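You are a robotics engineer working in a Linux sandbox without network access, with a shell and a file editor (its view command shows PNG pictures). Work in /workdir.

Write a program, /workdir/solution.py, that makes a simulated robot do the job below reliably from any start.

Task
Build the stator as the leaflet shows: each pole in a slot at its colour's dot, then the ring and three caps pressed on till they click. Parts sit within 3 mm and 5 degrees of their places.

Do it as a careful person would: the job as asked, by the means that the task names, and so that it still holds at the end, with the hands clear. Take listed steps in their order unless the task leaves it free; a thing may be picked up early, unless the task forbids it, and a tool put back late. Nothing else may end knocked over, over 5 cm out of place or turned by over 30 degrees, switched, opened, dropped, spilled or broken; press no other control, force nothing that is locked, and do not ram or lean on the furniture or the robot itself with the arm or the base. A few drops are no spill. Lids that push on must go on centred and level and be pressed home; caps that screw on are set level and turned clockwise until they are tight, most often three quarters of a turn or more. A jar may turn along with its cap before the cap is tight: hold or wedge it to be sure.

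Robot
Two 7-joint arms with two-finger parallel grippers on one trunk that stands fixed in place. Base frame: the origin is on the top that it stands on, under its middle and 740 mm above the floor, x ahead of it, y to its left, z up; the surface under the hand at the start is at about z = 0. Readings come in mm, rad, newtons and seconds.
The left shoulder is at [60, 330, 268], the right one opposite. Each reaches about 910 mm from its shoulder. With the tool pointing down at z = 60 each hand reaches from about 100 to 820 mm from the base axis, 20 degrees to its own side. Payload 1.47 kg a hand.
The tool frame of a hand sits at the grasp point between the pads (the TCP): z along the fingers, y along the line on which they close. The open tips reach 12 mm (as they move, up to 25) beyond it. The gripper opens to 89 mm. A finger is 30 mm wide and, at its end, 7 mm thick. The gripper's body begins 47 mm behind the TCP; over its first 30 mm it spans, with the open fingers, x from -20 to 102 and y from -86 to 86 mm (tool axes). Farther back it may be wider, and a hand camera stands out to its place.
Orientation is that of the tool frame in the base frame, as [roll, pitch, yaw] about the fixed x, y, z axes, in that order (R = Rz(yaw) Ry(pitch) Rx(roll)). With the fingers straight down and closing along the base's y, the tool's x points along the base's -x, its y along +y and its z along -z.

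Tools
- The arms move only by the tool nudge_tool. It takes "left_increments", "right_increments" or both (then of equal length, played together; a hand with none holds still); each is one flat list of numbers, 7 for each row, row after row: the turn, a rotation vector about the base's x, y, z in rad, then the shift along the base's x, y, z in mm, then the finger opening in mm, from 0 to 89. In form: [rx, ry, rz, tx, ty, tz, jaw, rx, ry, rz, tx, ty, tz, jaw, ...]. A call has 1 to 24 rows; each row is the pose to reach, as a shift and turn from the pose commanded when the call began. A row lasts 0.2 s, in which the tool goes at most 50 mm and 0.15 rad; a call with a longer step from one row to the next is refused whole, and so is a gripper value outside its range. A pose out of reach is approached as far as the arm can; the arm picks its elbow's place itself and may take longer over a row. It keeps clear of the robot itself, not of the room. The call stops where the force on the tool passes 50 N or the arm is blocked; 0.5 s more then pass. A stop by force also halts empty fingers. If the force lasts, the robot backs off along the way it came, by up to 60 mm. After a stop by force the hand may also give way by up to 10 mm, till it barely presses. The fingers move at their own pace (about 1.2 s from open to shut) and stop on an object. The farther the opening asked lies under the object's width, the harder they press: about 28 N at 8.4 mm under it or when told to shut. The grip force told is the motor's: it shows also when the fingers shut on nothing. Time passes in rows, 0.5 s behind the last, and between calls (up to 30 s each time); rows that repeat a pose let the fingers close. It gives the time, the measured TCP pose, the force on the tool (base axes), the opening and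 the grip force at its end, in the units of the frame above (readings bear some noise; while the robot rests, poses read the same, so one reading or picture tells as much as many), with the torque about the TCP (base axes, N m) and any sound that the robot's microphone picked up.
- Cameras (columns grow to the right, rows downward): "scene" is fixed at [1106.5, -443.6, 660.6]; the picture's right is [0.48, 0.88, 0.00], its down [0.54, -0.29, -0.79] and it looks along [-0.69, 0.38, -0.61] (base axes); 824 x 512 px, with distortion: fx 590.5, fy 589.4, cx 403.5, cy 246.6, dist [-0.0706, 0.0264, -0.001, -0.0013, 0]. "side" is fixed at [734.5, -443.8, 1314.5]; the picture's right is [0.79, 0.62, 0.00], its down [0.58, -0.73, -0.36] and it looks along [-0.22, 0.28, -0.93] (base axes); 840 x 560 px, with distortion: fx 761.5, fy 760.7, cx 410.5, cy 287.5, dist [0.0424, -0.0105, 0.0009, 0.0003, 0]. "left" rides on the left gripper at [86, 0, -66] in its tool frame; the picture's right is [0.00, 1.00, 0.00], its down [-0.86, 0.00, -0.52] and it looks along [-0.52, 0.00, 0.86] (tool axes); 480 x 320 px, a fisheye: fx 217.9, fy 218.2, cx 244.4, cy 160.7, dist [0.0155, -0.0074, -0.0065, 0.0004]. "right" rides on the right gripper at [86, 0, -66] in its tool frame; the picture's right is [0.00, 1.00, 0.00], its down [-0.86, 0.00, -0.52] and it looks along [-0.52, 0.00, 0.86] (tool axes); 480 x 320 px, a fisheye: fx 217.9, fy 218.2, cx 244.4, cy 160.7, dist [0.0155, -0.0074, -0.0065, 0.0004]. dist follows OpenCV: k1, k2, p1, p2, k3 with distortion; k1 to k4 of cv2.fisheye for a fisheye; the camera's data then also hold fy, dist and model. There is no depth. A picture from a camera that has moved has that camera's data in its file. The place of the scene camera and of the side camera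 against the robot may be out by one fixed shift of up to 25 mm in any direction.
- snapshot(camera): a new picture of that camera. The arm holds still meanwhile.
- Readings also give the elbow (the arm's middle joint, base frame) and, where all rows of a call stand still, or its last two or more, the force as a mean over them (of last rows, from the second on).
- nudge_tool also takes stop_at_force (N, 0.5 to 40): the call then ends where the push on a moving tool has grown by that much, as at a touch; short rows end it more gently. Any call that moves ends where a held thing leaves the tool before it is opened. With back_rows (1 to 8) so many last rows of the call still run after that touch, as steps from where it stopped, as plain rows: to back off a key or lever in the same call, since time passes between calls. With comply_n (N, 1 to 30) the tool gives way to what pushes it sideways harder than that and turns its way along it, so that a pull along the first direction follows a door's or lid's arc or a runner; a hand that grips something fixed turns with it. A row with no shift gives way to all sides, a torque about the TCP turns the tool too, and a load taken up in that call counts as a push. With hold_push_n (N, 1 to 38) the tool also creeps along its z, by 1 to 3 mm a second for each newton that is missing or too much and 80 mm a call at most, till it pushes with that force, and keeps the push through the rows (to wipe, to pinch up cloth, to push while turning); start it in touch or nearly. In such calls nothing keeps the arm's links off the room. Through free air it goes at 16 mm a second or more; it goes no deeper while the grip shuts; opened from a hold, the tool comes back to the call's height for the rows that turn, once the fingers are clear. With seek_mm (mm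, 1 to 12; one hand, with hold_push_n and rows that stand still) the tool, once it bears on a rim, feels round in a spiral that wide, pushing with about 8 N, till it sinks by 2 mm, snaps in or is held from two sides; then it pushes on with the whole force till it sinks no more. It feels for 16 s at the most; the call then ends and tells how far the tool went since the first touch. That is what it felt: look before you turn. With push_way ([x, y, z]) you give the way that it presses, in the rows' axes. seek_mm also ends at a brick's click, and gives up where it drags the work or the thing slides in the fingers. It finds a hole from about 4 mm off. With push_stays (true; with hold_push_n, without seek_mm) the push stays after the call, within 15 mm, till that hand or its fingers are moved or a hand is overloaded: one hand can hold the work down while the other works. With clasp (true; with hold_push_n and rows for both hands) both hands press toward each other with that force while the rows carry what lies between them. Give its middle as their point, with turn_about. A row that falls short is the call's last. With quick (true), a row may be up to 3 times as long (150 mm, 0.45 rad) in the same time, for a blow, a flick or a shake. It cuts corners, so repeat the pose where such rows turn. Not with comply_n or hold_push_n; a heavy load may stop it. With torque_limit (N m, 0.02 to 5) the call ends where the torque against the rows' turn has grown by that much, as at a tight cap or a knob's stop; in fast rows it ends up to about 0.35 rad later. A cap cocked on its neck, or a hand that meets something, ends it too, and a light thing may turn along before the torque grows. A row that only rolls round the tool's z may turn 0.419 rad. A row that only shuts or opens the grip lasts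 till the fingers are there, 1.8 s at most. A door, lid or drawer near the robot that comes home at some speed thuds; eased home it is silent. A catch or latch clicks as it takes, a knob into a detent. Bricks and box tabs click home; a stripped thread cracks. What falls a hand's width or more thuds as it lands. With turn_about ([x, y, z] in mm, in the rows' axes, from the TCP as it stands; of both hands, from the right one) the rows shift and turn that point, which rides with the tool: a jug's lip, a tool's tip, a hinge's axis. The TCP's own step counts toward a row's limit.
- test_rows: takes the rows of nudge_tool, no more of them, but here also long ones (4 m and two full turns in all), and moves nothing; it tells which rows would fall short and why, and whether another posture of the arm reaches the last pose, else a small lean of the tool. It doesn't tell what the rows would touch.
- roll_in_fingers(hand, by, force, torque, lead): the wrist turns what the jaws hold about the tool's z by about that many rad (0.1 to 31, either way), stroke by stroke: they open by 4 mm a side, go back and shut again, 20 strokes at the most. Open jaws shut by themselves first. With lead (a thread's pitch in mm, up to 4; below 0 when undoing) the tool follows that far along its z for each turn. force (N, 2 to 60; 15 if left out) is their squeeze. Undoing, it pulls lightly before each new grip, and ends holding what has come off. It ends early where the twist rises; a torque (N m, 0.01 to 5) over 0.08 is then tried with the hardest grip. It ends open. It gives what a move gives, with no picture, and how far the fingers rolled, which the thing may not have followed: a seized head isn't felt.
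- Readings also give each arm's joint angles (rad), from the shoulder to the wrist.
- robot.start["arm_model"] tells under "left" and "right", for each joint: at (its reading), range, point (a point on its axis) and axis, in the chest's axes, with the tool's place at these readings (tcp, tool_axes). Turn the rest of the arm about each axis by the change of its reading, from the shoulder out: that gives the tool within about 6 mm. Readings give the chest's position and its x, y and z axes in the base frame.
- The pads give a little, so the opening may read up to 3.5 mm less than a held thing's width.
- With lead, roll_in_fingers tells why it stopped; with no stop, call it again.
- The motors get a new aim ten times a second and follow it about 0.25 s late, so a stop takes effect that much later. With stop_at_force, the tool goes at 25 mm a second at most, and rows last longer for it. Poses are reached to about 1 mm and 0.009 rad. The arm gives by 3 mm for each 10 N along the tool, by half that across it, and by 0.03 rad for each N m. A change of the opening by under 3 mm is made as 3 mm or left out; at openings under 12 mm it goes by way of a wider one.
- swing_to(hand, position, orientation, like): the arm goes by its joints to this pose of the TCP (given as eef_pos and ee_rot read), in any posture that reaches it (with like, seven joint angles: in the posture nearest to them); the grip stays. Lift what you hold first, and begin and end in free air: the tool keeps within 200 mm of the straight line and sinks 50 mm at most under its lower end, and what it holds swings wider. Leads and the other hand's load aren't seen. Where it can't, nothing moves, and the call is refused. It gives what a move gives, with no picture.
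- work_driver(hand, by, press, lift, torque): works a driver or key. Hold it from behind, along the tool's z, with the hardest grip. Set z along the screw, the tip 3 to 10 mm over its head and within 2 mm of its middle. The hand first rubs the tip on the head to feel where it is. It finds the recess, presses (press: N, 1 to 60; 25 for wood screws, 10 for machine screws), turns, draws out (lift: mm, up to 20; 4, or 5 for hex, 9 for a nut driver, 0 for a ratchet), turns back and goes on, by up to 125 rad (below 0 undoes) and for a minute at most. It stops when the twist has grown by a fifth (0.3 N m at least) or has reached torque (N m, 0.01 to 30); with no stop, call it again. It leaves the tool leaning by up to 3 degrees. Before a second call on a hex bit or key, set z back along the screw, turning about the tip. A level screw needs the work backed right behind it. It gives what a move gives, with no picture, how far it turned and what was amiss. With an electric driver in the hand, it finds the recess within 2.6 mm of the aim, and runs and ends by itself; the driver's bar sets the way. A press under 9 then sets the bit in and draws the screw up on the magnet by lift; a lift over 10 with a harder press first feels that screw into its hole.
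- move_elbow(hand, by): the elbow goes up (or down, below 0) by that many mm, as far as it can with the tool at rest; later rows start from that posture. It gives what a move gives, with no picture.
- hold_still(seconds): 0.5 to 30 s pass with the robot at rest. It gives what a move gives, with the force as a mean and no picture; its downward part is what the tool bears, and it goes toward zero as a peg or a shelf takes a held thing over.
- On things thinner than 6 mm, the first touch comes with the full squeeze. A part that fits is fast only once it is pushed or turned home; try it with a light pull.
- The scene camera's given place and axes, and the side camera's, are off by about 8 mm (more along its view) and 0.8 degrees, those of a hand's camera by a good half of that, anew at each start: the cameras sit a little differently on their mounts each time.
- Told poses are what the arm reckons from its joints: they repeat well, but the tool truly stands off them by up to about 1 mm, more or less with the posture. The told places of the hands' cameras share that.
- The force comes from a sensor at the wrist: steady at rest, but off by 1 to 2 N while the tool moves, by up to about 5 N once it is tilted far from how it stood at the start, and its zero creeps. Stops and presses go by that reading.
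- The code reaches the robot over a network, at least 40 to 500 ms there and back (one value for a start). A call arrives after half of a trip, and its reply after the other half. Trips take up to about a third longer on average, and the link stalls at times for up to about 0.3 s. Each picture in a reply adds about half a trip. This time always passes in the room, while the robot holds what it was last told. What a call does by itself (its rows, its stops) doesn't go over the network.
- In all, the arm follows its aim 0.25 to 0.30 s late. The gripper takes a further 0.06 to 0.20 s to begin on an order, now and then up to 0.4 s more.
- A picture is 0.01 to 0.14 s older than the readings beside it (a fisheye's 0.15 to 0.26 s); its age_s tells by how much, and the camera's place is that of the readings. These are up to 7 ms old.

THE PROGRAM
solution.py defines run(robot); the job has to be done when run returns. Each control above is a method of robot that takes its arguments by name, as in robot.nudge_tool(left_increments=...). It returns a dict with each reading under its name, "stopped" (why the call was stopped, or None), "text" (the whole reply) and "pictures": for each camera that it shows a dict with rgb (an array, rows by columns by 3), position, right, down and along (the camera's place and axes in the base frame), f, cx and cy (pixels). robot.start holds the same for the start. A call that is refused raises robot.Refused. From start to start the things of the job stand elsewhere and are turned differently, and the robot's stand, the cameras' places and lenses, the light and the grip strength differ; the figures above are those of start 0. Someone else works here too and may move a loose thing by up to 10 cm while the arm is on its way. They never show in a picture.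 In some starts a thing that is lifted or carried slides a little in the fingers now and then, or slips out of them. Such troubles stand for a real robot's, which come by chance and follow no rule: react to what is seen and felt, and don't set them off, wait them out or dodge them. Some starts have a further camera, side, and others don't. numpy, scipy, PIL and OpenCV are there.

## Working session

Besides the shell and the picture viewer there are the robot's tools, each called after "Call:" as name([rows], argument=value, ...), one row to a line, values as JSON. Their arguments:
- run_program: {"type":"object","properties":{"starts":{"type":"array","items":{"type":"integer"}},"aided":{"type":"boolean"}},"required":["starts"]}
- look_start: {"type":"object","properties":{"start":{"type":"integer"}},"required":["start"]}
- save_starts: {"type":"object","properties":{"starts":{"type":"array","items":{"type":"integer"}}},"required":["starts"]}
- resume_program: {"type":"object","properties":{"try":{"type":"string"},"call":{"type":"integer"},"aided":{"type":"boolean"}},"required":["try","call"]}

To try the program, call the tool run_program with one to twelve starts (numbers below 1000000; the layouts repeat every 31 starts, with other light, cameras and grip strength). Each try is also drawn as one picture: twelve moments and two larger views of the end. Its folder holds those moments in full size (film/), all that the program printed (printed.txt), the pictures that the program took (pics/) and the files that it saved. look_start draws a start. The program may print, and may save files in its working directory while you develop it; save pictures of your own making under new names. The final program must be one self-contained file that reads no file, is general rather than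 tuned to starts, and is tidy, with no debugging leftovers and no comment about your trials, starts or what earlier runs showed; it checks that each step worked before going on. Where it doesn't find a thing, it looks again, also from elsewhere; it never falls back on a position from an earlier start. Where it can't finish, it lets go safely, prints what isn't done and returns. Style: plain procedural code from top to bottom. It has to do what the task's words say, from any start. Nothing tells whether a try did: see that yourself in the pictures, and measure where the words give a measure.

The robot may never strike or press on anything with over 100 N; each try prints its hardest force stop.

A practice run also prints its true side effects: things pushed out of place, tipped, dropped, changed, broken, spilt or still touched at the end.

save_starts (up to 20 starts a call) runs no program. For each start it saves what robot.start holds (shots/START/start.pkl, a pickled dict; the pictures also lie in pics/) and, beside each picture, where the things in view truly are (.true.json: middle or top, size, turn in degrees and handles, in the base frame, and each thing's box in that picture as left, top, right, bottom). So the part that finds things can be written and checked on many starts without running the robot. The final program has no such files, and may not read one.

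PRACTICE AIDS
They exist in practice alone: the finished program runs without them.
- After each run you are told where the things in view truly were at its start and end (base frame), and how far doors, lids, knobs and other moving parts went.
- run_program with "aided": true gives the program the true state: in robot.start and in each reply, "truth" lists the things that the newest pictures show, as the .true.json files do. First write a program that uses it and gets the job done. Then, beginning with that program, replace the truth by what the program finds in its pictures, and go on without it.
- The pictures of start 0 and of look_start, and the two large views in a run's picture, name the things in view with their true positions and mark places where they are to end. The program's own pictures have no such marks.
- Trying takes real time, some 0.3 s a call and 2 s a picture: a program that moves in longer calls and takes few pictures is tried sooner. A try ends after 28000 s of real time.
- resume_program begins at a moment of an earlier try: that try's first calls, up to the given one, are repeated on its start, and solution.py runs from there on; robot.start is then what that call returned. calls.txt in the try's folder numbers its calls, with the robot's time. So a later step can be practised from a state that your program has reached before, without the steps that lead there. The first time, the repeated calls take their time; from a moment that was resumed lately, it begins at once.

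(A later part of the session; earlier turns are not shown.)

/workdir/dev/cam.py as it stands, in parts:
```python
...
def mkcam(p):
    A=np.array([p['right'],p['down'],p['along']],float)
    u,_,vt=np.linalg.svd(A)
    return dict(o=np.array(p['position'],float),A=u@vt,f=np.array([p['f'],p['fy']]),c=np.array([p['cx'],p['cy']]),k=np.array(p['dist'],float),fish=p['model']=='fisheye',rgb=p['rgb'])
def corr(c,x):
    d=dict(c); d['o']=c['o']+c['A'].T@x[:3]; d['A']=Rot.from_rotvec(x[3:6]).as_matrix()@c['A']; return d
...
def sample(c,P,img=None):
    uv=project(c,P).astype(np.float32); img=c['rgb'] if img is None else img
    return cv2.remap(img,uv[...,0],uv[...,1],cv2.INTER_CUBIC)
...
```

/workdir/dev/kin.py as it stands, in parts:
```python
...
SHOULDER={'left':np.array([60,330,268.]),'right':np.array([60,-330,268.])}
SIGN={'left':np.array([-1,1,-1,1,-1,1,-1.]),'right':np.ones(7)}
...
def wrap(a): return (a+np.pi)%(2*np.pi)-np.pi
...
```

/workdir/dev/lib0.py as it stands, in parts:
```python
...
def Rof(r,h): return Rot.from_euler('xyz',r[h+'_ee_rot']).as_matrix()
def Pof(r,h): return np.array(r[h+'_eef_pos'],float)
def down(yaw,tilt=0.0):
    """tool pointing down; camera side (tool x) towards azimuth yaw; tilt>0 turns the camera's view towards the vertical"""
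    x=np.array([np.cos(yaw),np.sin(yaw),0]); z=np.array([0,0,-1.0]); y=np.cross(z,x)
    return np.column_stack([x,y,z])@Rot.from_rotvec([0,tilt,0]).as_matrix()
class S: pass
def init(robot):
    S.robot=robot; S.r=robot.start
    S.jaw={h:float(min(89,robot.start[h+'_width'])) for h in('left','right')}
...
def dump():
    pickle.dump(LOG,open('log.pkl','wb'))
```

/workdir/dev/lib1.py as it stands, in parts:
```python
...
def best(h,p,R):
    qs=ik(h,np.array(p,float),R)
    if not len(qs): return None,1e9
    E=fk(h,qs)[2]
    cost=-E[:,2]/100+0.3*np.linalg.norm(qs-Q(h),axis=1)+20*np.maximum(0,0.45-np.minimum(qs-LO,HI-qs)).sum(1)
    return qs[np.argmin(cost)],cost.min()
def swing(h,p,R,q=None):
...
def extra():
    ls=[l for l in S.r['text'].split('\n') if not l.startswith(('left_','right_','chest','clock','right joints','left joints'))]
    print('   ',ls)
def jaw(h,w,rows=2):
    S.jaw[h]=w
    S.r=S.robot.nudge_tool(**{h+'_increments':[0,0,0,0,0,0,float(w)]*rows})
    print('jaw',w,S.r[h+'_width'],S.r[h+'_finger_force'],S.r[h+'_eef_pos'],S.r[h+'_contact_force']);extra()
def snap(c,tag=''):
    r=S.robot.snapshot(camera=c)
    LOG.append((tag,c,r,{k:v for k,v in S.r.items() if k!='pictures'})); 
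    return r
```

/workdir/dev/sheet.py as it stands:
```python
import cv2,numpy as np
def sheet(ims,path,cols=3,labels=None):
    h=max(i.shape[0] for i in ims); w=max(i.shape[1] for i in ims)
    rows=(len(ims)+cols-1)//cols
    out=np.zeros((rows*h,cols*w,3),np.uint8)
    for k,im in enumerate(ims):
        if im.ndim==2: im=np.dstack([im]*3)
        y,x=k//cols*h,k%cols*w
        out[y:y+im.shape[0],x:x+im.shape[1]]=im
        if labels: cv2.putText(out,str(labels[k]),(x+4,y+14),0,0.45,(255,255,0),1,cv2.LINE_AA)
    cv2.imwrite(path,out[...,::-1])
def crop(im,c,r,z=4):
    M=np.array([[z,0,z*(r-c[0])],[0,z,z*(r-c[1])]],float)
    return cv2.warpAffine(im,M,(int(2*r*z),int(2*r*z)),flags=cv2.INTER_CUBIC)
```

```bash
cd /workdir; grep -v '^\[{' runs/004_start0/printed.txt | sed -e 's/ q \[[^]]*\]//; s/rot err \[[^]]*\]//; s/(right hand): the force on.*got//' | grep -v '^    \[' | cut -c1-200 | head -62; python3 -c "
import pickle,sys;sys.path.insert(0,'dev')
from sheet import *
L=pickle.load(open('runs/004_start0/log.pkl','rb'))
ims=[r['pictures'][c]['rgb'] for t,c,r,s in L]
ids=[1,2,3,6,7,10,17,18,20,29,31,32]
sheet([ims[i] for i in ids],'view/a.png',3,[f'{i} {L[i][0]}' for i in ids])
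"
```

```text
swing left [330 300 450] -> [329.9, 300.3, 449.4] like [ 1.   -0.72 -0.46  1.9  -0.31  1.89 -2.6 ] dq [-0.01 -0.    0.    0.    0.01 -0.01 -0.01] stop None dt 1.7
jaw 50 49.9 0.0 [336.7, -199.7, 344.7] [-0.1, 0.2, 0.0]
swing right [ 437 -137  110] -> [436.7, -137.2, 109.7] like [ 1.38  0.05 -0.9   2.38  0.05  0.73 -2.15] dq [-0.13 -0.    0.13 -0.   -0.01  0.01  0.  ] stop None dt 1.9
move right [ 437 -137   75] -> [437.9, -136.7, 75.9]  F [0.2, -0.4, 0.2] w 49.9 stop None t 7.1 []
move right [ 437 -137   47] -> [436.3, -136.8, 46.2]  F [0.0, 0.2, 0.1] w 49.9 stop None t 8.6 []
jaw 0 36.5 27.6 [436.2, -137.1, 46.0] [0.2, 0.3, 0.5]
move right [ 437 -137  130] -> [437.1, -137.5, 130.1]  F [-0.3, 0.5, -1.3] w 36.5 stop None t 12.6 []
swing right [470.7  87.7 130. ] -> [470.5, 87.6, 129.2] like [ 0.98  0.49 -0.22  1.68  0.12  0.98 -2.45] dq [-0.05 -0.    0.06  0.   -0.03 -0.    0.02] stop None dt 2.2
move right [470.7  87.7  93. ] -> [471.0, 87.9, 94.5]  F [0.2, 0.0, -0.5] w 36.5 stop None t 16.3 []
move right [470.7  87.7  93. ] -> [470.9, 87.5, 91.9]  F [0.0, 0.3, -1.4] w 36.5 stop None t 17.8 []
move right [470.7  87.7  67.5] -> [470.1, 87.8, 77.3]  F [0.0, 0.3, 0.6] w 36.5 stop stopped in row 11  t 20.9 []
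[-0.11, 0.03, -0.01]
jaw 42 41.5 0.1 [469.8, 88.3, 77.2] [-0.7, 2.5, -0.2]
move right [470.7  87.7 120. ] -> [471.7, 86.2, 120.1]  F [0.3, 0.1, -0.2] w 42.0 stop None t 24.7 []
jaw 50 49.9 0.0 [470.8, 86.9, 120.3] [0.3, 0.3, -0.2]
swing right [434 -69 110] -> [433.7, -69.3, 110.4] like [ 0.66  0.12 -0.06  2.26  0.01  0.76 -2.4 ] dq [-0.03 -0.    0.03  0.   -0.01 -0.    0.  ] stop None dt 1.8
move right [434 -69  75] -> [434.2, -68.9, 74.4]  F [0.2, 0.3, -0.5] w 49.9 stop None t 29.9 []
move right [434 -69  47] -> [434.0, -68.3, 47.4]  F [0.1, 0.2, 0.0] w 49.9 stop None t 31.4 []
jaw 0 36.5 27.3 [433.9, -68.6, 47.5] [0.2, 0.2, 0.2]
move right [434 -69 130] -> [433.9, -69.7, 129.4]  F [-0.2, 0.3, -1.7] w 36.5 stop None t 35.6 []
swing right [443.3  76.6 130. ] -> [443.5, 76.2, 129.4] like [ 0.94  0.4  -0.14  1.81  0.07  0.94  0.05] dq [ 0.03  0.   -0.03  0.    0.02 -0.   -0.01] stop None dt 4.2
move right [443.3  76.6  93. ] -> [443.1, 77.9, 94.1]  F [-0.1, 0.2, -1.6] w 36.5 stop None t 42.1 []
move right [443.3  76.6  93. ] -> [443.4, 76.3, 92.6]  F [0.0, 0.1, -1.6] w 36.5 stop None t 44.4 []
move right [443.3  76.6  67.5] -> [443.5, 76.8, 75.6]  F [0.9, 1.4, -1.9] w 36.5 stop stopped in row 12  t 47.6 []
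[0.03, -0.04, 0.0]
jaw 42 41.5 0.0 [442.5, 77.0, 76.0] [-1.0, 2.4, -0.8]
move right [443.3  76.6 120. ] -> [443.6, 75.0, 119.9]  F [-0.1, 0.3, -0.3] w 42.0 stop None t 51.7 []
jaw 50 49.9 0.1 [443.4, 75.3, 119.5] [-0.2, 0.4, -0.1]
swing right [ 322 -108  110] -> [321.5, -108.1, 109.4] like [ 0.77 -0.23 -0.06  2.66 -0.02  0.71  0.65] dq [-0.01  0.    0.01 -0.    0.01  0.   -0.  ] stop None dt 2.1
move right [ 322 -108   75] -> [321.6, -108.4, 74.9]  F [-0.5, 0.4, -0.3] w 49.9 stop None t 57.4 []
move right [ 322 -108   47] -> [322.9, -107.2, 47.6]  F [0.0, 0.2, 0.1] w 49.9 stop None t 58.9 []
jaw 0 36.5 27.8 [323.1, -107.5, 47.6] [0.1, 0.3, 0.4]
move right [ 322 -108  130] -> [321.1, -108.4, 130.4]  F [0.0, 0.0, -1.4] w 36.5 stop None t 63.1 []
swing right [498.4  79.3 130. ] -> [498.4, 78.8, 129.9] like [ 0.61  0.53  0.17  1.61 -0.1   1.01 -1.65] dq [-0.02  0.    0.03  0.   -0.01  0.    0.01] stop None dt 4.0
move right [498.4  79.3  93. ] -> [498.3, 80.1, 93.2]  F [0.1, 0.3, -1.6] w 36.5 stop None t 68.7 []
move right [498.4  79.3  93. ] -> [498.1, 79.0, 92.6]  F [-0.1, 0.4, -1.7] w 36.5 stop None t 70.2 []
move right [498.4  79.3  67.5] -> [497.7, 79.9, 75.9]  F [-2.3, 1.5, -1.7] w 36.5 stop stopped in row 12  t 73.4 []
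[-0.01, 0.07, -0.06]
jaw 42 41.5 0.2 [499.2, 79.5, 77.0] [2.2, 1.2, 0.5]
move right [498.4  79.3 120. ] -> [497.9, 78.9, 120.1]  F [-0.3, 0.4, -0.2] w 42.0 stop None t 77.4 []
jaw 50 49.9 0.0 [498.1, 79.0, 119.4] [-0.2, 0.5, -0.1]
swing right [ 526 -151  110] -> [525.7, -149.7, 109.9] like [ 0.31  0.25  0.05  2.09 -0.02  0.8  -1.4 ] dq [ 0.01  0.   -0.01 -0.    0.    0.   -0.  ] stop None dt 2.4
move right [ 526 -151   75] -> [526.6, -152.3, 75.4]  F [0.4, 0.2, -0.1] w 49.9 stop None t 84.1 []
move right [ 526 -151   47] -> [524.8, -151.2, 46.2]  F [0.2, 0.3, -0.1] w 49.9 stop None t 85.8 []
jaw 0 36.5 28.0 [525.1, -151.1, 46.6] [0.2, 0.4, -0.1]
move right [ 526 -151  130] -> [526.5, -151.4, 130.1]  F [0.3, 0.1, -1.5] w 36.5 stop None t 89.9 []
swing right [488.6   7.7 130. ] -> [489.5, 7.6, 130.3] like [ 0.03  0.46  0.72  1.86 -0.36  0.96 -2.6 ] dq [-0.    0.    0.01 -0.01 -0.    0.    0.01] stop None dt 2.9
move right [488.6   7.7  93. ] -> [488.0, 8.6, 92.9]  F [0.2, 0.8, -2.0] w 36.5 stop None t 94.2 []
move right [488.6   7.7  93. ] -> [487.9, 6.9, 92.3]  F [0.0, 0.2, -1.5] w 36.5 stop None t 95.7 []
move right [488.6   7.7  67.5] -> [488.0, 7.7, 82.2]  F [-1.6, 0.5, -0.6] w 36.5 stop stopped in row 9  t 98.3 []
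[-0.05, 0.06, 0.03]
jaw 42 42.0 0.0 [489.2, 7.2, 81.8] [0.0, 0.4, 0.0]
move right [488.6   7.7 120. ] -> [488.2, 6.9, 120.4]  F [0.0, 0.6, -0.1] w 42.0 stop None t 102.2 []
jaw 50 49.9 0.1 [488.3, 7.2, 120.5] [0.0, 0.5, -0.2]
swing right [609 -94 110] -> [608.2, -93.4, 110.7] like [ 0.09  0.58  0.39  1.63 -0.25  0.98 -2.3 ] dq [-0.01  0.    0.02  0.   -0.01  0.    0.01] stop None dt 2.3
move right [609 -94  75] -> [609.7, -93.3, 75.1]  F [0.3, 0.5, 0.1] w 49.9 stop None t 107.8 []
move right [609 -94  47] -> [609.1, -95.6, 46.4]  F [0.5, 0.0, 0.0] w 49.9 stop None t 110.2 []
jaw 0 36.5 27.8 [609.4, -95.7, 46.3] [0.0, 0.3, -0.1]
move right [609 -94 130] -> [608.2, -93.9, 130.1]  F [0.2, 0.2, -1.7] w 36.5 stop None t 114.3 []
swing right [437.2  25.  130. ] -> [436.9, 24.6, 129.6] like [ 0.52  0.28  0.25  1.99 -0.09  0.88 -1.3 ] dq [-0.01  0.    0.02 -0.   -0.01  0.01 -0.  ] stop None dt 2.6
move right [437.2  25.   93. ] -> [437.7, 25.9, 93.8]  F [0.0, 0.2, -1.7] w 36.5 stop None t 119.2 []
move right [437.2  25.   93. ] -> [437.0, 24.9, 93.3]  F [0.2, 0.4, -1.6] w 36.5 stop None t 120.7 []
```

View /workdir/view/a.png

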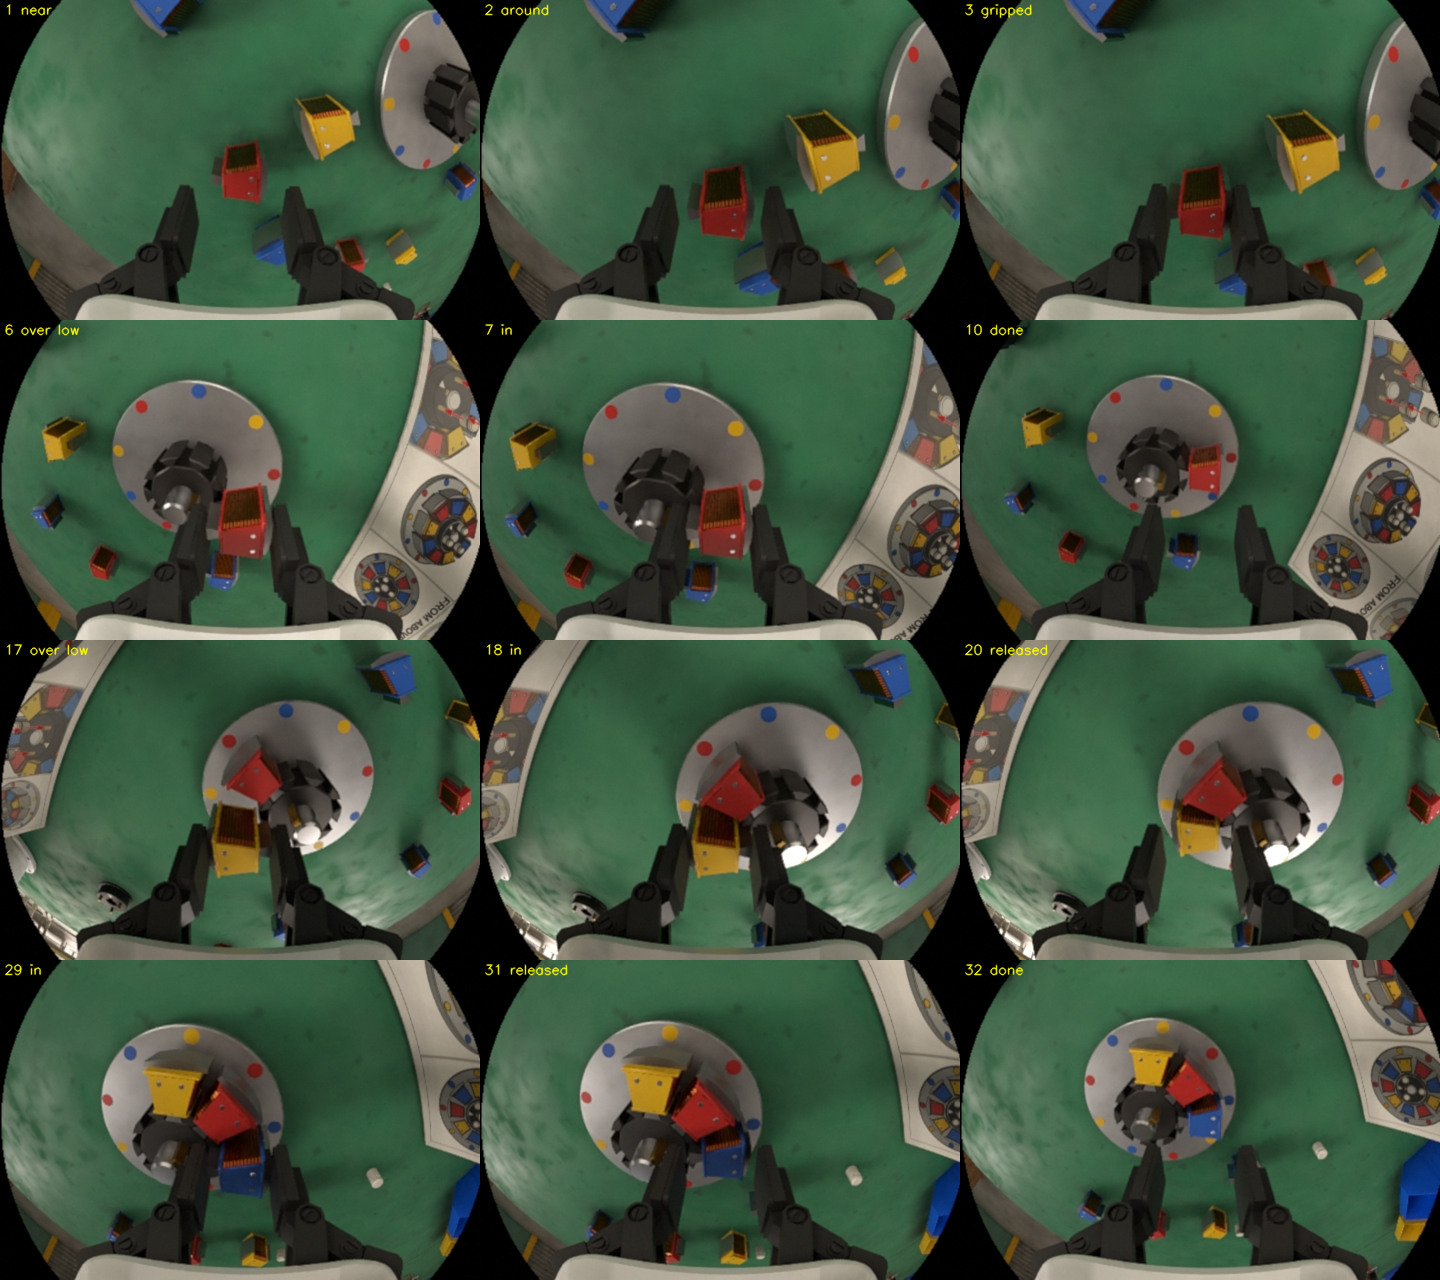

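```bash
cd /workdir; cat > dev/t4.py <<'EOF'
import sys; sys.path.insert(0,'dev')
from cam import *; from sheet import *
np.set_printoptions(precision=2,suppress=True,linewidth=160)
L=pickle.load(open('runs/004_start0/log.pkl','rb'))
x,ids=pickle.load(open('dev/cal0.pkl','rb'))
g=lambda im:(255*(im/255.)**0.45).astype(np.uint8)
ims=[]
for i in (0,6):
    t,cn,r,s=L[i]
    c=corr(mkcam(r['pictures'][cn]),x[:6])
    R=Rot.from_euler('xyz',s['right_ee_rot']).as_matrix();p=np.array(s['right_eef_pos'])
    c0=mkcam(r['pictures'][cn])
    print(R.T@(c0['o']-p),c0['A']@R, R.T@(c['o']-p))
    Y,Z=np.meshgrid(np.arange(-70,70,.1),np.arange(-45,35,.1))
    im=g(sample(c,np.stack([0*Y+15,Y,Z],-1)@R.T+p))
    im[::100,::5]=(0,255,255); im[::5,::100]=(0,255,255); im[450,::2]=(255,255,0); im[::2,700]=(255,255,0)
    ims.append(im)
sheet(ims,'view/a.png',1)
EOF
python3 dev/t4.py
```

```text
[ 86.23  -0.46 -66.07] [[ 0.    1.   -0.  ]
 [-0.85 -0.   -0.52]
 [-0.52  0.    0.85]] [ 86.51   2.35 -69.94]
[ 86.85  -0.9  -64.86] [[ 0.    1.    0.  ]
 [-0.86  0.   -0.52]
 [-0.52 -0.    0.86]] [ 87.12   1.94 -68.72]
```

View /workdir/view/a.png

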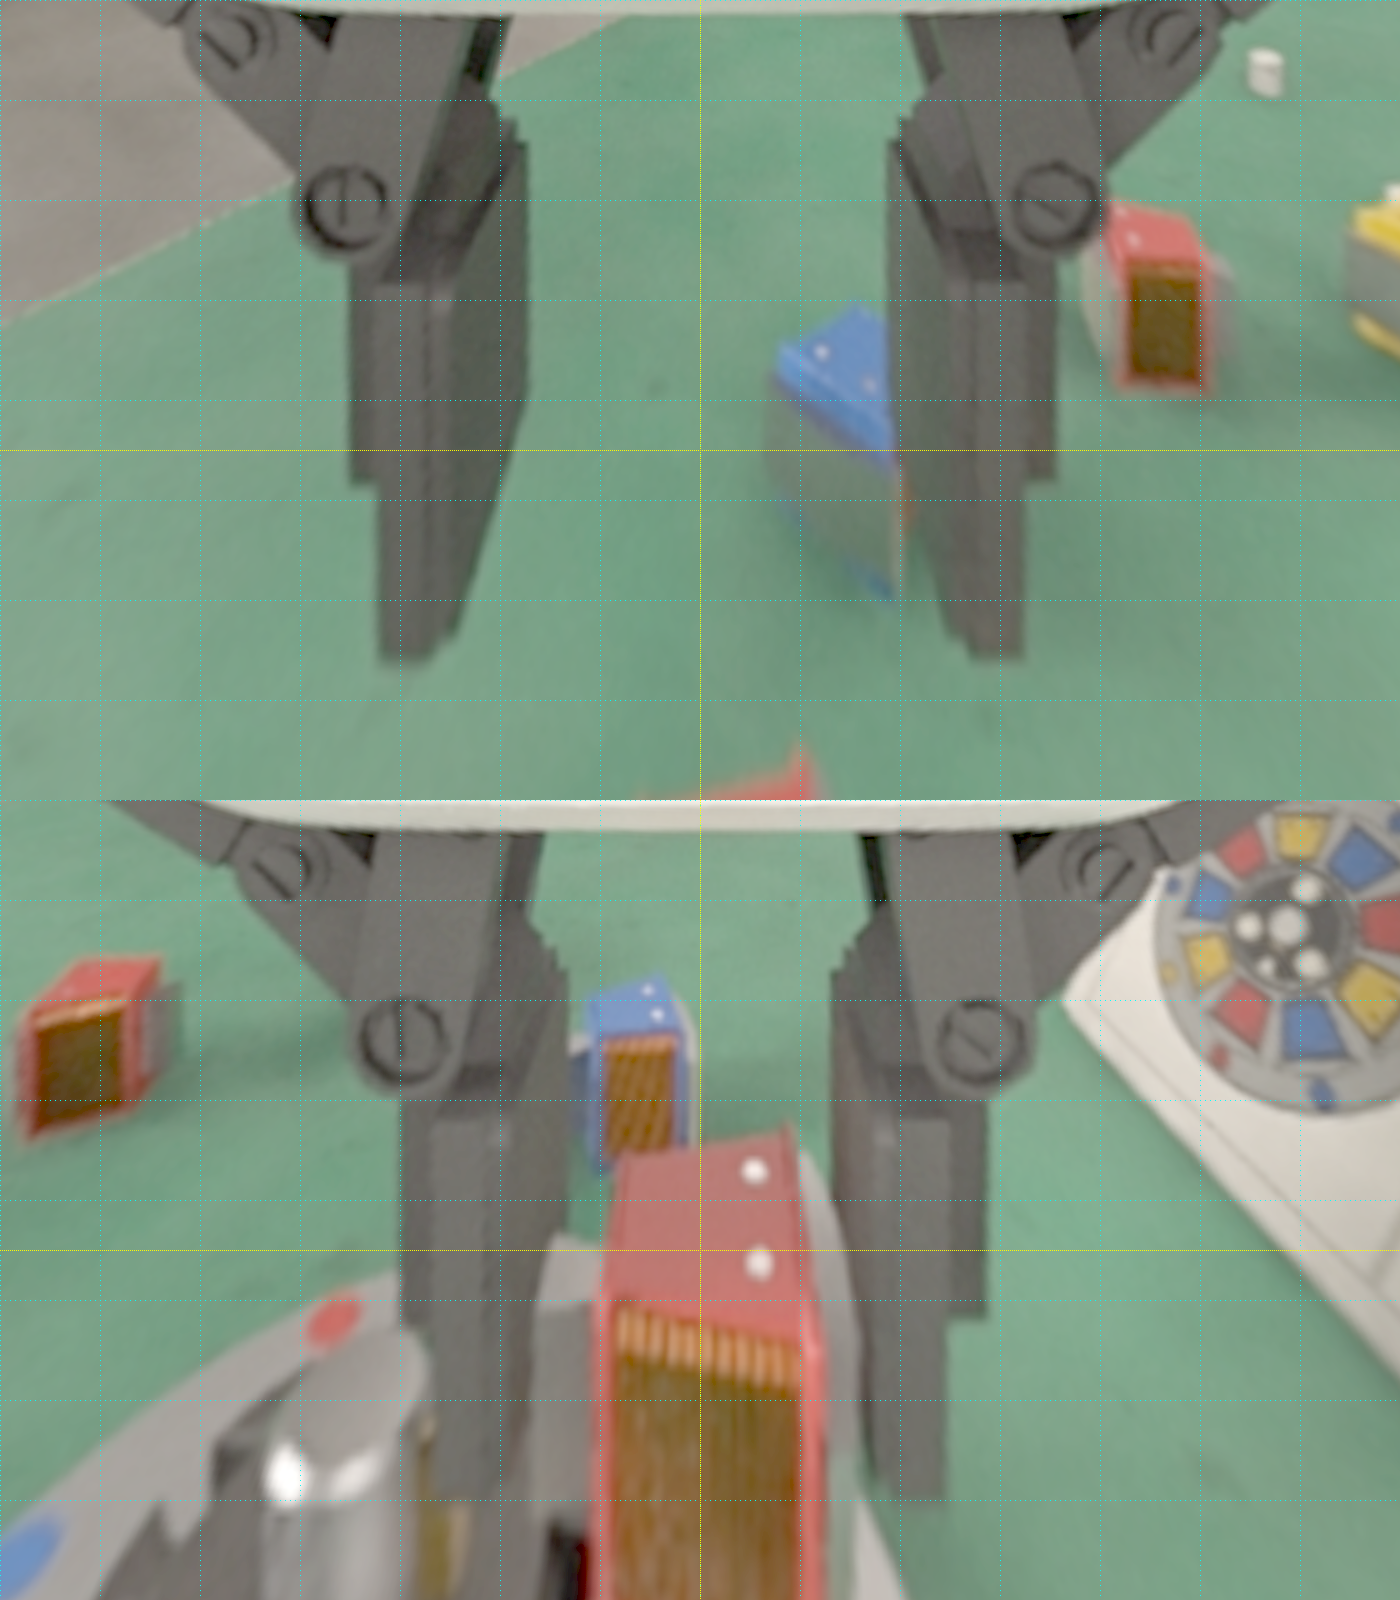

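```bash
cd /workdir; cat > dev/lib2.py <<'EOF'
np.set_printoptions(precision=2,suppress=True,linewidth=200)
CMD={}
def sw(h,p,R):
    swing(h,p,R); CMD[h]=(np.array(p,float),R)
def go(h,p,R=None,step=40,hold=2,quiet=False,**kw):
    p0,R0=CMD[h]
    if R is None: R=R0
    rv=Rot.from_matrix(R@R0.T).as_rotvec(); d=np.array(p,float)-p0
    n=int(max(1,np.ceil(np.linalg.norm(d)/step),np.ceil(np.linalg.norm(rv)/0.14)))
    rows=[]
    for k in list(range(1,n+1))+[n]*hold: rows+=[*(rv*k/n),*(d*k/n),S.jaw[h]]
    S.r=S.robot.nudge_tool(**{h+'_increments':[float(v) for v in rows]},**kw)
    CMD[h]=(np.array(p,float),R)
    if S.r['stopped']:
        if 'measured one' in S.r['stopped']: CMD[h]=(Pof(S.r,h),Rof(S.r,h))
        else:
            f=(Pof(S.r,h)-p0)@d/(d@d); CMD[h]=(p0+f*d,R)
    print('go',np.round(p,1),'err',Pof(S.r,h)-p,'rot mrad',1000*Rot.from_matrix(Rof(S.r,h)@R.T).as_rotvec(),'F',S.r[h+'_contact_force'],'T',S.r[h+'_torque'],'w',S.r[h+'_width'],'STOP '+S.r['stopped'][:20] if S.r['stopped'] else '')
def near(r,C,d=70):
    print('   ',[(x['name'][:6],x['centre'],x['yaw'],x['tilt']) for x in r['truth'] if np.hypot(*(np.array(x['centre'][:2])-C))<d])
EOF
cat > dev/exp3.py <<'EOF'
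def place(h,c,yaw,k,dx=0,dy=0,gz=47,low=66):
    C=np.array([471.6,45.9]); a=np.radians(91.3+40*k)
    print('=== slot',k,dx,dy,gz)
    opts=[]
    for sd in(1,-1):
        opts.append((best(h,[*c,110],down(np.radians(yaw)+sd*np.pi/2))[1]+best(h,[*C,110],down(a+sd*np.pi/2))[1],sd))
    sd=min(opts)[1]
    R=down(np.radians(yaw)+sd*np.pi/2)
    jaw(h,50)
    sw(h,[*c,110],R); snap(h,'above')
    go(h,[*c,gz],R); snap(h,'around')
    jaw(h,0)
    go(h,[*c,130],R)
    u=np.array([np.cos(a),np.sin(a)]); t=C+(41.5+dx)*u+dy*np.array([-u[1],u[0]])
    R=down(a+sd*np.pi/2)
    sw(h,[*t,130],R)
    go(h,[*t,gz+46],R,hold=0)
    for i in range(3): S.r=S.robot.hold_still(seconds=0.5); print('  hold',Pof(S.r,h)-[*t,gz+46])
    snap(h,'over low')
    for z in np.arange(gz+40,low-.1,-2):
        go(h,[*t,z],R,hold=1)
        F=np.array(S.r[h+'_contact_force']); 
        if np.linalg.norm(F)>12: break
    snap(h,'in')
    go(h,[*t,Pof(S.r,h)[2]+0.5],R)
    jaw(h,41 if gz<53 else 30); near(snap(h,'released'),t,15)
    go(h,[*t,110],R); near(snap(h,'done'),t,15)
    jaw(h,0)
    t=C+38*u
    go(h,[*t,95],R)
    go(h,[*t,66],R,step=3,hold=0,stop_at_force=8)
    go(h,[*t,120],R); near(snap(h,'pressed'),t,15)
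def run(robot):
    init(robot)
    swing('left',[330,300,450],down(np.pi)); extra()
    h='right'
    try:
        place(h,(437,-137),58,0)
        place(h,(434,-69),-98,4)
        place(h,(322,-108),-86,5,dx=1,gz=49)
        place(h,(526,-151),-168,2,dy=1.5,gz=44)
        place(h,(609,-94),-106,3,dx=-1.8,gz=56.5,low=74)
    finally: dump()
EOF
cat dev/lib0.py dev/kin.py dev/lib1.py dev/lib2.py dev/exp3.py > solution.py; cat > dev/mute.txt <<'EOF'
import atexit
_run=run
def run(robot):
    try: _run(robot)
    finally: print(' '*3000)
EOF
cat dev/mute.txt >> solution.py
```

```text
(no output)
```

Call:
run_program(starts=[0], aided=true)

```text
start 0: the program ran to its end; ended at 201 s after 151 calls; force stops 0; side effects: none; picture: runs/005_start0/film.png
truly, at the start (base frame, mm): stator carrier middle [472.0, 46.0, 32.0], turned -179.0 degrees; red stator pole middle [437.0, -137.0, 19.0], turned 58.0 degrees; yellow stator pole middle [658.0, -23.0, 19.0], turned -155.0 degrees; blue stator pole middle [322.0, -108.0, 19.0], turned -86.0 degrees; red stator pole middle [609.0, -94.0, 19.0], turned -106.0 degrees; yellow stator pole middle [231.0, 10.0, 19.0], turned 66.0 degrees; blue stator pole middle [526.0, -151.0, 19.0], turned -168.0 degrees; red stator pole middle [158.0, -120.0, 19.0], turned -99.0 degrees; yellow stator pole middle [434.0, -69.0, 19.0], turned -98.0 degrees; blue stator pole middle [589.0, 66.0, 19.0], turned 73.0 degrees; connection ring middle [173.0, 105.0, 14.0], turned 111.0 degrees; masking cap middle [712.0, -17.0, 9.0], turned -56.0 degrees; masking cap middle [828.0, -49.0, 9.0], turned 131.0 degrees; masking cap middle [635.0, 148.0, 9.0], turned 7.0 degrees; stator leaflet middle [439.0, 328.0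, 133.0], turned -4.0 degrees
truly, at the end (base frame, mm): stator carrier middle [471.0, 42.0, 32.0], turned -178.0 degrees; red stator pole middle [362.0, -85.0, 19.0], turned 58.0 degrees; yellow stator pole middle [658.0, -23.0, 19.0], turned -155.0 degrees; blue stator pole middle [487.0, 1.0, 45.0], turned -68.0 degrees; red stator pole middle [365.0, -31.0, 13.0], turned 40.0 degrees; yellow stator pole middle [231.0, 10.0, 19.0], turned 66.0 degrees; blue stator pole middle [431.0, 48.0, 31.0], turned 172.0 degrees; red stator pole middle [158.0, -120.0, 19.0], turned -99.0 degrees; yellow stator pole middle [430.0, -84.0, 18.0], turned -110.0 degrees; blue stator pole middle [589.0, 66.0, 19.0], turned 73.0 degrees; connection ring middle [173.0, 105.0, 14.0], turned 111.0 degrees; masking cap middle [712.0, -17.0, 9.0], turned -56.0 degrees; masking cap middle [828.0, -49.0, 9.0], turned 131.0 degrees; masking cap middle [635.0, 148.0, 9.0], turned 7.0 degrees; stator leaflet middle [439.0, 328.0, 133.0], turned -4.0 degrees
```

```bash
cd /workdir; grep -v "^    \[\]" runs/005_start0/printed.txt | sed -e 's/like.*//; s/  */ /g; s/rot mrad \[[^]]*\]//' | grep -v '^swing' | cut -c1-130 | awk 'NR<=62 || /===|pole|red|blue|yell|STOP|jaw 4|jaw 3/ || (/^go/ && NR>100)' | head -150
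```

```text
=== slot 0 0 0 47
jaw 50 49.9 0.1 [337.1, -199.8, 344.7] [0.0, 0.1, 0.0]
go [ 437 -137 47] err [-0.4 0.1 -0.1]  F [0.0, 0.0, 0.1] T [0.0, -0.01, 0.0] w 49.9 
jaw 0 0.0 16.6 [436.6, -136.8, 47.0] [-0.1, 0.1, 0.2]
go [ 437 -137 130] err [ 0. -0.2 -0.2]  F [-0.1, 0.2, 0.1] T [-0.04, -0.01, 0.0] w 0.0 
go [470.7 87.4 93. ] err [0.14 0.81 1. ]  F [-0.1, 0.2, 0.2] T [-0.03, -0.02, 0.0] w 0.0 
 hold [0.14 0.61 0.9 ]
 hold [0.14 0.61 0.9 ]
 hold [0.14 0.61 0.9 ]
go [470.7 87.4 87. ] err [-0.06 0.61 0.8 ]  F [0.0, 0.1, -0.1] T [-0.02, 0.01, 0.0] w 0.0 
go [470.7 87.4 85. ] err [0.14 0.61 0.4 ]  F [0.0, 0.2, 0.0] T [-0.03, 0.0, 0.0] w 0.0 
go [470.7 87.4 83. ] err [-0.06 0.41 0.6 ]  F [0.0, 0.3, 0.0] T [-0.05, 0.0, 0.0] w 0.0 
go [470.7 87.4 81. ] err [0.34 0.61 0.6 ]  F [0.2, 0.1, 0.2] T [-0.01, 0.03, 0.0] w 0.0 
go [470.7 87.4 79. ] err [0.24 0.81 0.5 ]  F [0.0, 0.3, 0.1] T [-0.06, 0.0, 0.0] w 0.0 
go [470.7 87.4 77. ] err [0.34 0.81 0.7 ]  F [0.1, 0.5, 0.0] T [-0.08, 0.02, 0.0] w 0.0 
go [470.7 87.4 75. ] err [0.04 0.81 0.5 ]  F [0.1, 0.2, -0.1] T [-0.03, 0.02, -0.01] w 0.0 
go [470.7 87.4 73. ] err [0.24 0.81 0.6 ]  F [0.2, 0.2, 0.0] T [-0.03, 0.03, 0.0] w 0.0 
go [470.7 87.4 71. ] err [0.14 0.71 0.7 ]  F [0.1, 0.1, 0.0] T [-0.02, 0.02, 0.0] w 0.0 
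go [470.7 87.4 69. ] err [0.14 0.81 0.5 ]  F [0.0, -0.1, -0.1] T [0.0, 0.0, 0.0] w 0.0 
go [470.7 87.4 67. ] err [0.04 0.81 0.3 ]  F [0.0, 0.1, -0.1] T [-0.01, 0.01, 0.0] w 0.0 
go [470.7 87.4 67.8] err [-0.26 0.11 -0.4 ]  F [0.3, 0.2, -0.2] T [-0.02, 0.04, 0.0] w 0.0 
jaw 41 40.0 0.0 [469.3, 89.2, 67.7] [-0.1, 2.9, -0.5]
go [470.7 87.4 110. ] err [-0.76 0.21 0. ]  F [-0.1, 0.2, 0.0] T [-0.03, -0.01, 0.0] w 40.3 
jaw 0 0.0 20.0 [469.9, 87.5, 109.9] [-0.1, 0.1, 0.1]
go [470.7 83.9 95. ] err [ 0.06 -0.29 0.5 ]  F [0.1, 0.2, 0.0] T [-0.03, 0.01, 0.0] w 0.0 
go [470.7 83.9 66. ] err [-0.04 0.21 0.2 ]  F [0.2, 0.2, 0.0] T [-0.04, 0.03, 0.0] w 0.0 
go [470.7 83.9 120. ] err [-0.04 0.01 0.5 ]  F [-0.1, 0.3, -0.2] T [-0.05, -0.02, 0.0] w 0.0 
=== slot 4 0 0 47
jaw 50 49.9 0.1 [470.7, 83.8, 120.2] [-0.2, 0.3, 0.0]
go [434 -69 47] err [-0.3 -0.1 0.1]  F [0.2, 0.2, 0.1] T [-0.03, 0.04, 0.0] w 49.9 
jaw 0 36.5 28.1 [433.8, -69.1, 47.2] [0.1, 0.3, 0.2]
go [434 -69 130] err [-0.1 -0.1 -0.1]  F [0.0, 0.3, -1.6] T [-0.05, 0.01, -0.01] w 36.5 
go [458.3 6.6 93. ] err [0.21 0.51 0.7 ]  F [-0.2, 0.4, -1.4] T [-0.06, -0.03, -0.01] w 36.5 
 hold [ 0.01 -0.29 -0.1 ]
 hold [ 0.01 -0.29 -0.1 ]
 hold [-0.09 -0.29 -0.1 ]
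go [458.3 6.6 87. ] err [0.51 0.31 3. ]  F [-0.9, -0.6, 3.1] T [-0.05, 0.04, 0.01] w 36.5 
go [458.3 6.6 85. ] err [0.61 0.31 5. ]  F [-2.0, -1.0, 6.3] T [-0.05, 0.08, 0.01] w 36.5 
go [458.3 6.6 83. ] err [1.01 0.61 6.9 ]  F [-3.2, -2.2, 9.8] T [-0.04, 0.11, 0.02] w 36.5 
go [458.3 6.6 81. ] err [1.51 0.91 9.2 ]  F [-3.8, -2.8, 13.2] T [-0.06, 0.16, 0.03] w 36.5 
go [458.3 6.6 90.7] err [-0.49 0.01 -0.4 ]  F [0.0, 0.3, -1.5] T [-0.06, 0.0, 0.0] w 36.5 
jaw 41 41.2 0.1 [458.0, 6.5, 90.3] [0.1, -0.3, -0.4]
 [('yellow', [458.0, 6.0, 61.0], -109.0, 8)]
go [458.3 6.6 110. ] err [-0.29 0.41 -0.1 ]  F [-0.1, 0.3, -0.2] T [-0.05, -0.01, -0.01] w 41.2 
jaw 0 0.0 16.5 [458.0, 7.0, 109.8] [0.0, 0.5, -0.2]
go [459.4 9.9 95. ] err [ 0.18 -0.21 0.4 ]  F [-0.3, 0.3, -0.1] T [-0.07, -0.03, 0.0] w 0.0 
go [459.4 9.9 66. ] err [-0.12 0.09 0. ]  F [-0.1, 0.5, 0.1] T [-0.07, -0.01, -0.01] w 0.0 
go [459.4 9.9 120. ] err [-0.62 0.09 -0.3 ]  F [0.0, 0.3, -0.2] T [-0.05, 0.0, 0.0] w 0.0 
=== slot 5 1 0 49
jaw 50 49.9 0.0 [458.8, 10.1, 120.1] [0.0, 0.5, -0.2]
go [ 322 -108 49] err [ 0.2 -0.5 0.4]  F [0.2, 0.5, 0.0] T [-0.08, 0.03, 0.0] w 49.9 
jaw 0 36.5 27.9 [322.2, -108.5, 49.5] [0.0, 0.5, 0.3]
go [ 322 -108 130] err [-0.5 -0.4 -0.3]  F [0.0, 0.3, -1.4] T [-0.04, 0.0, 0.0] w 36.5 
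go [487. 6.3 95. ] err [-0.54 0.3 0.2 ]  F [0.0, 0.5, -1.6] T [-0.08, 0.01, 0.0] w 36.5 
 hold [-0.64 -0.2 0.1 ]
 hold [-0.64 -0.2 0.1 ]
 hold [-0.64 -0.2 0.1 ]
go [487. 6.3 89. ] err [ 0.96 -0.3 2.8 ]  F [0.2, -1.3, 2.8] T [-0.11, 0.01, 0.01] w 36.5 
go [487. 6.3 87. ] err [-0.04 -1.1 -0.7 ]  F [0.8, -1.9, -2.1] T [-0.2, 0.03, 0.01] w 36.5 
go [487. 6.3 85. ] err [ 0.76 -0.9 0.7 ]  F [1.0, -2.4, -0.5] T [-0.2, -0.01, 0.01] w 36.5 
go [487. 6.3 83. ] err [ 0.56 -0.6 2. ]  F [0.2, -2.7, 2.1] T [-0.11, 0.05, 0.04] w 36.5 
go [487. 6.3 81. ] err [ 0.56 -0.6 3.9 ]  F [-0.8, -4.0, 5.2] T [-0.11, 0.11, 0.07] w 36.5 
jaw 41 41.2 0.2 [487.0, 6.2, 85.1] [0.4, -0.2, -0.5]
 [('blue s', [487.0, 4.0, 53.0], -69.0, 3)]
 [('blue s', [488.0, 1.0, 45.0], -68.0, 13)]
go [485.4 10.5 66. ] err [ 0.5 0.6 24.2]  F [0.1, 0.4, 0.3] T [-0.03, -0.02, 0.01] w 0.0 STOP stopped in row 5 (ri
 [('blue s', [488.0, 1.0, 45.0], -68.0, 12)]
=== slot 2 0 1.5 44
jaw 41 40.9 0.2 [430.5, 50.6, 80.8] [0.1, 0.3, -0.3]
 [('blue s', [428.0, 48.0, 44.0], 172.0, 10)]
 [('blue s', [428.0, 48.0, 44.0], 172.0, 10)]
go [434. 51.6 66. ] err [-0.24 -0.05 7.9 ]  F [0.2, 0.3, 0.6] T [-0.04, 0.0, 0.01] w 0.0 STOP stopped in row 10 (r
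 [('blue s', [430.0, 48.0, 31.0], 172.0, 0)]
=== slot 3 -1.8 0 56.5
go [609. -94. 56.5] err [-0.5 -0.2 0. ]  F [0.1, 0.2, -0.3] T [-0.03, 0.02, 0.01] w 49.9 
go [609 -94 130] err [-0.2 0.4 -0.1]  F [0.0, 0.1, -1.8] T [-0.03, -0.01, 0.01] w 23.5 
go [437.7 25.3 102.5] err [1.22 0.62 3.5 ]  F [0.2, -0.6, 4.1] T [0.02, 0.01, 0.0] w 24.1 
go [437.7 25.3 96.5] err [1.82 1.72 9.3 ]  F [-2.1, -3.4, 14.6] T [-0.07, 0.28, 0.06] w 24.1 
go [437.7 25.3 106.3] err [-0.38 -0.28 -0.1 ]  F [0.0, 0.1, -1.9] T [-0.03, 0.0, 0.01] w 24.1 
jaw 30 30.4 0.0 [437.5, 25.1, 106.5] [0.2, 0.2, -0.5]
go [437.7 25.3 110. ] err [-0.38 -0.38 0.3 ]  F [0.0, 0.0, -0.3] T [-0.01, 0.01, 0.0] w 30.4 
go [439.1 26.2 95. ] err [-0.13 -0.16 0.1 ]  F [-0.1, 0.1, -0.2] T [-0.02, -0.02, 0.0] w 0.0 
go [439.1 26.2 66. ] err [ 0.37 -0.06 7.5 ]  F [-0.3, -0.2, 0.5] T [-0.03, 0.02, 0.01] w 0.0 STOP stopped in row 10 (r
go [439.1 26.2 120. ] err [-0.13 -0.46 0.2 ]  F [0.1, 0.1, -0.3] T [-0.03, 0.01, 0.01] w 0.0 
```

```bash
cd /workdir; cat > dev/exp4.py <<'EOF'
import builtins
P=builtins.print
def print(*a,**k): pass
def find(r,name,c):
    xs=[x for x in r['truth'] if x['name']==name]
    return min(xs,key=lambda x:np.hypot(*(np.array(x['centre'][:2])-c))) if xs else None
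def rel(h,r,name):
    p=Pof(S.r,h);x=find(r,name,p[:2])
    if x is None: return 'gone'
    d=Rof(S.r,h).T@(np.array(x['centre'])-p)
    return f"{np.round(d).astype(int)} t{x['tilt']} w{S.r[h+'_width']}"+(' STOP '+S.r['stopped'] if S.r['stopped'] else '')
def trial(h,t,gz):
    c=np.array(t['centre'][:2]);yaw=t['yaw'];name=t['name']
    for n in range(2):
        opts=[(best(h,[*c,110],down(np.radians(yaw)+sd*np.pi/2))[1],sd) for sd in(1,-1)]
        a=np.radians(yaw)+min(opts)[1]*np.pi/2;R=down(a)
        sw(h,[*c,130],R); x=find(snap(h),name,c)
        if x['centre']==t['centre']: break
        P('MOVED',name,t['centre'],t['yaw'],'->',x['centre'],x['yaw']); t=x;c=np.array(t['centre'][:2]);yaw=t['yaw']
    jaw(h,48)
    go(h,[*c,gz],R); jaw(h,0); o=[rel(h,snap(h),name)]
    go(h,[*c,125],R); o.append(rel(h,snap(h),name))
    m=c+0.3*(np.array([350,SHOULDER[h][1]*0.3])-c)
    sw(h,[*m,125],down(a+0.8*np.sign(wrap(np.pi-a)))); o.append(rel(h,snap(h),name))
    sw(h,[*c,125],R); o.append(rel(h,snap(h),name))
    if S.r[h+'_width']>10: go(h,[*c,gz+12],R); go(h,[*c,gz-1],R,step=4,hold=0,stop_at_force=5); o.append(rel(h,snap(h),name)[:22])
    jaw(h,48); go(h,[*c,130],R)
    P(gz,name[:4],round(S.r['clock']),S.r[h+'_finger_force'],' | '.join(o))
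def run(robot):
    init(robot)
    T=robot.start['truth']; poles=[t for t in T if 'pole' in t['name']]
    ok={h:[t for t in poles if 270<np.hypot(*(np.array(t['centre'][:2])-SHOULDER[h][:2]))<640 and t['centre'][0]>200] for h in SIGN}
    h=max(ok,key=lambda h:len(ok[h])+(2 if h=='right' else 0))
    o='left' if h=='right' else 'right'
    swing(o,[380,SHOULDER[o][1]*1.1,460],down(np.pi))
    for n,t in enumerate(ok[h][:6]):
        try: trial(h,t,56.5 if (n+int(T[0]['centre'][0]))%2 else 40)
        except Exception as e: P('ERR',repr(e))
EOF
cat dev/lib0.py dev/kin.py dev/lib1.py dev/lib2.py dev/exp4.py dev/mute.txt | sed "s/finally: print(' '/finally: P(' '/" > solution.py
```

```text
(no output)
```

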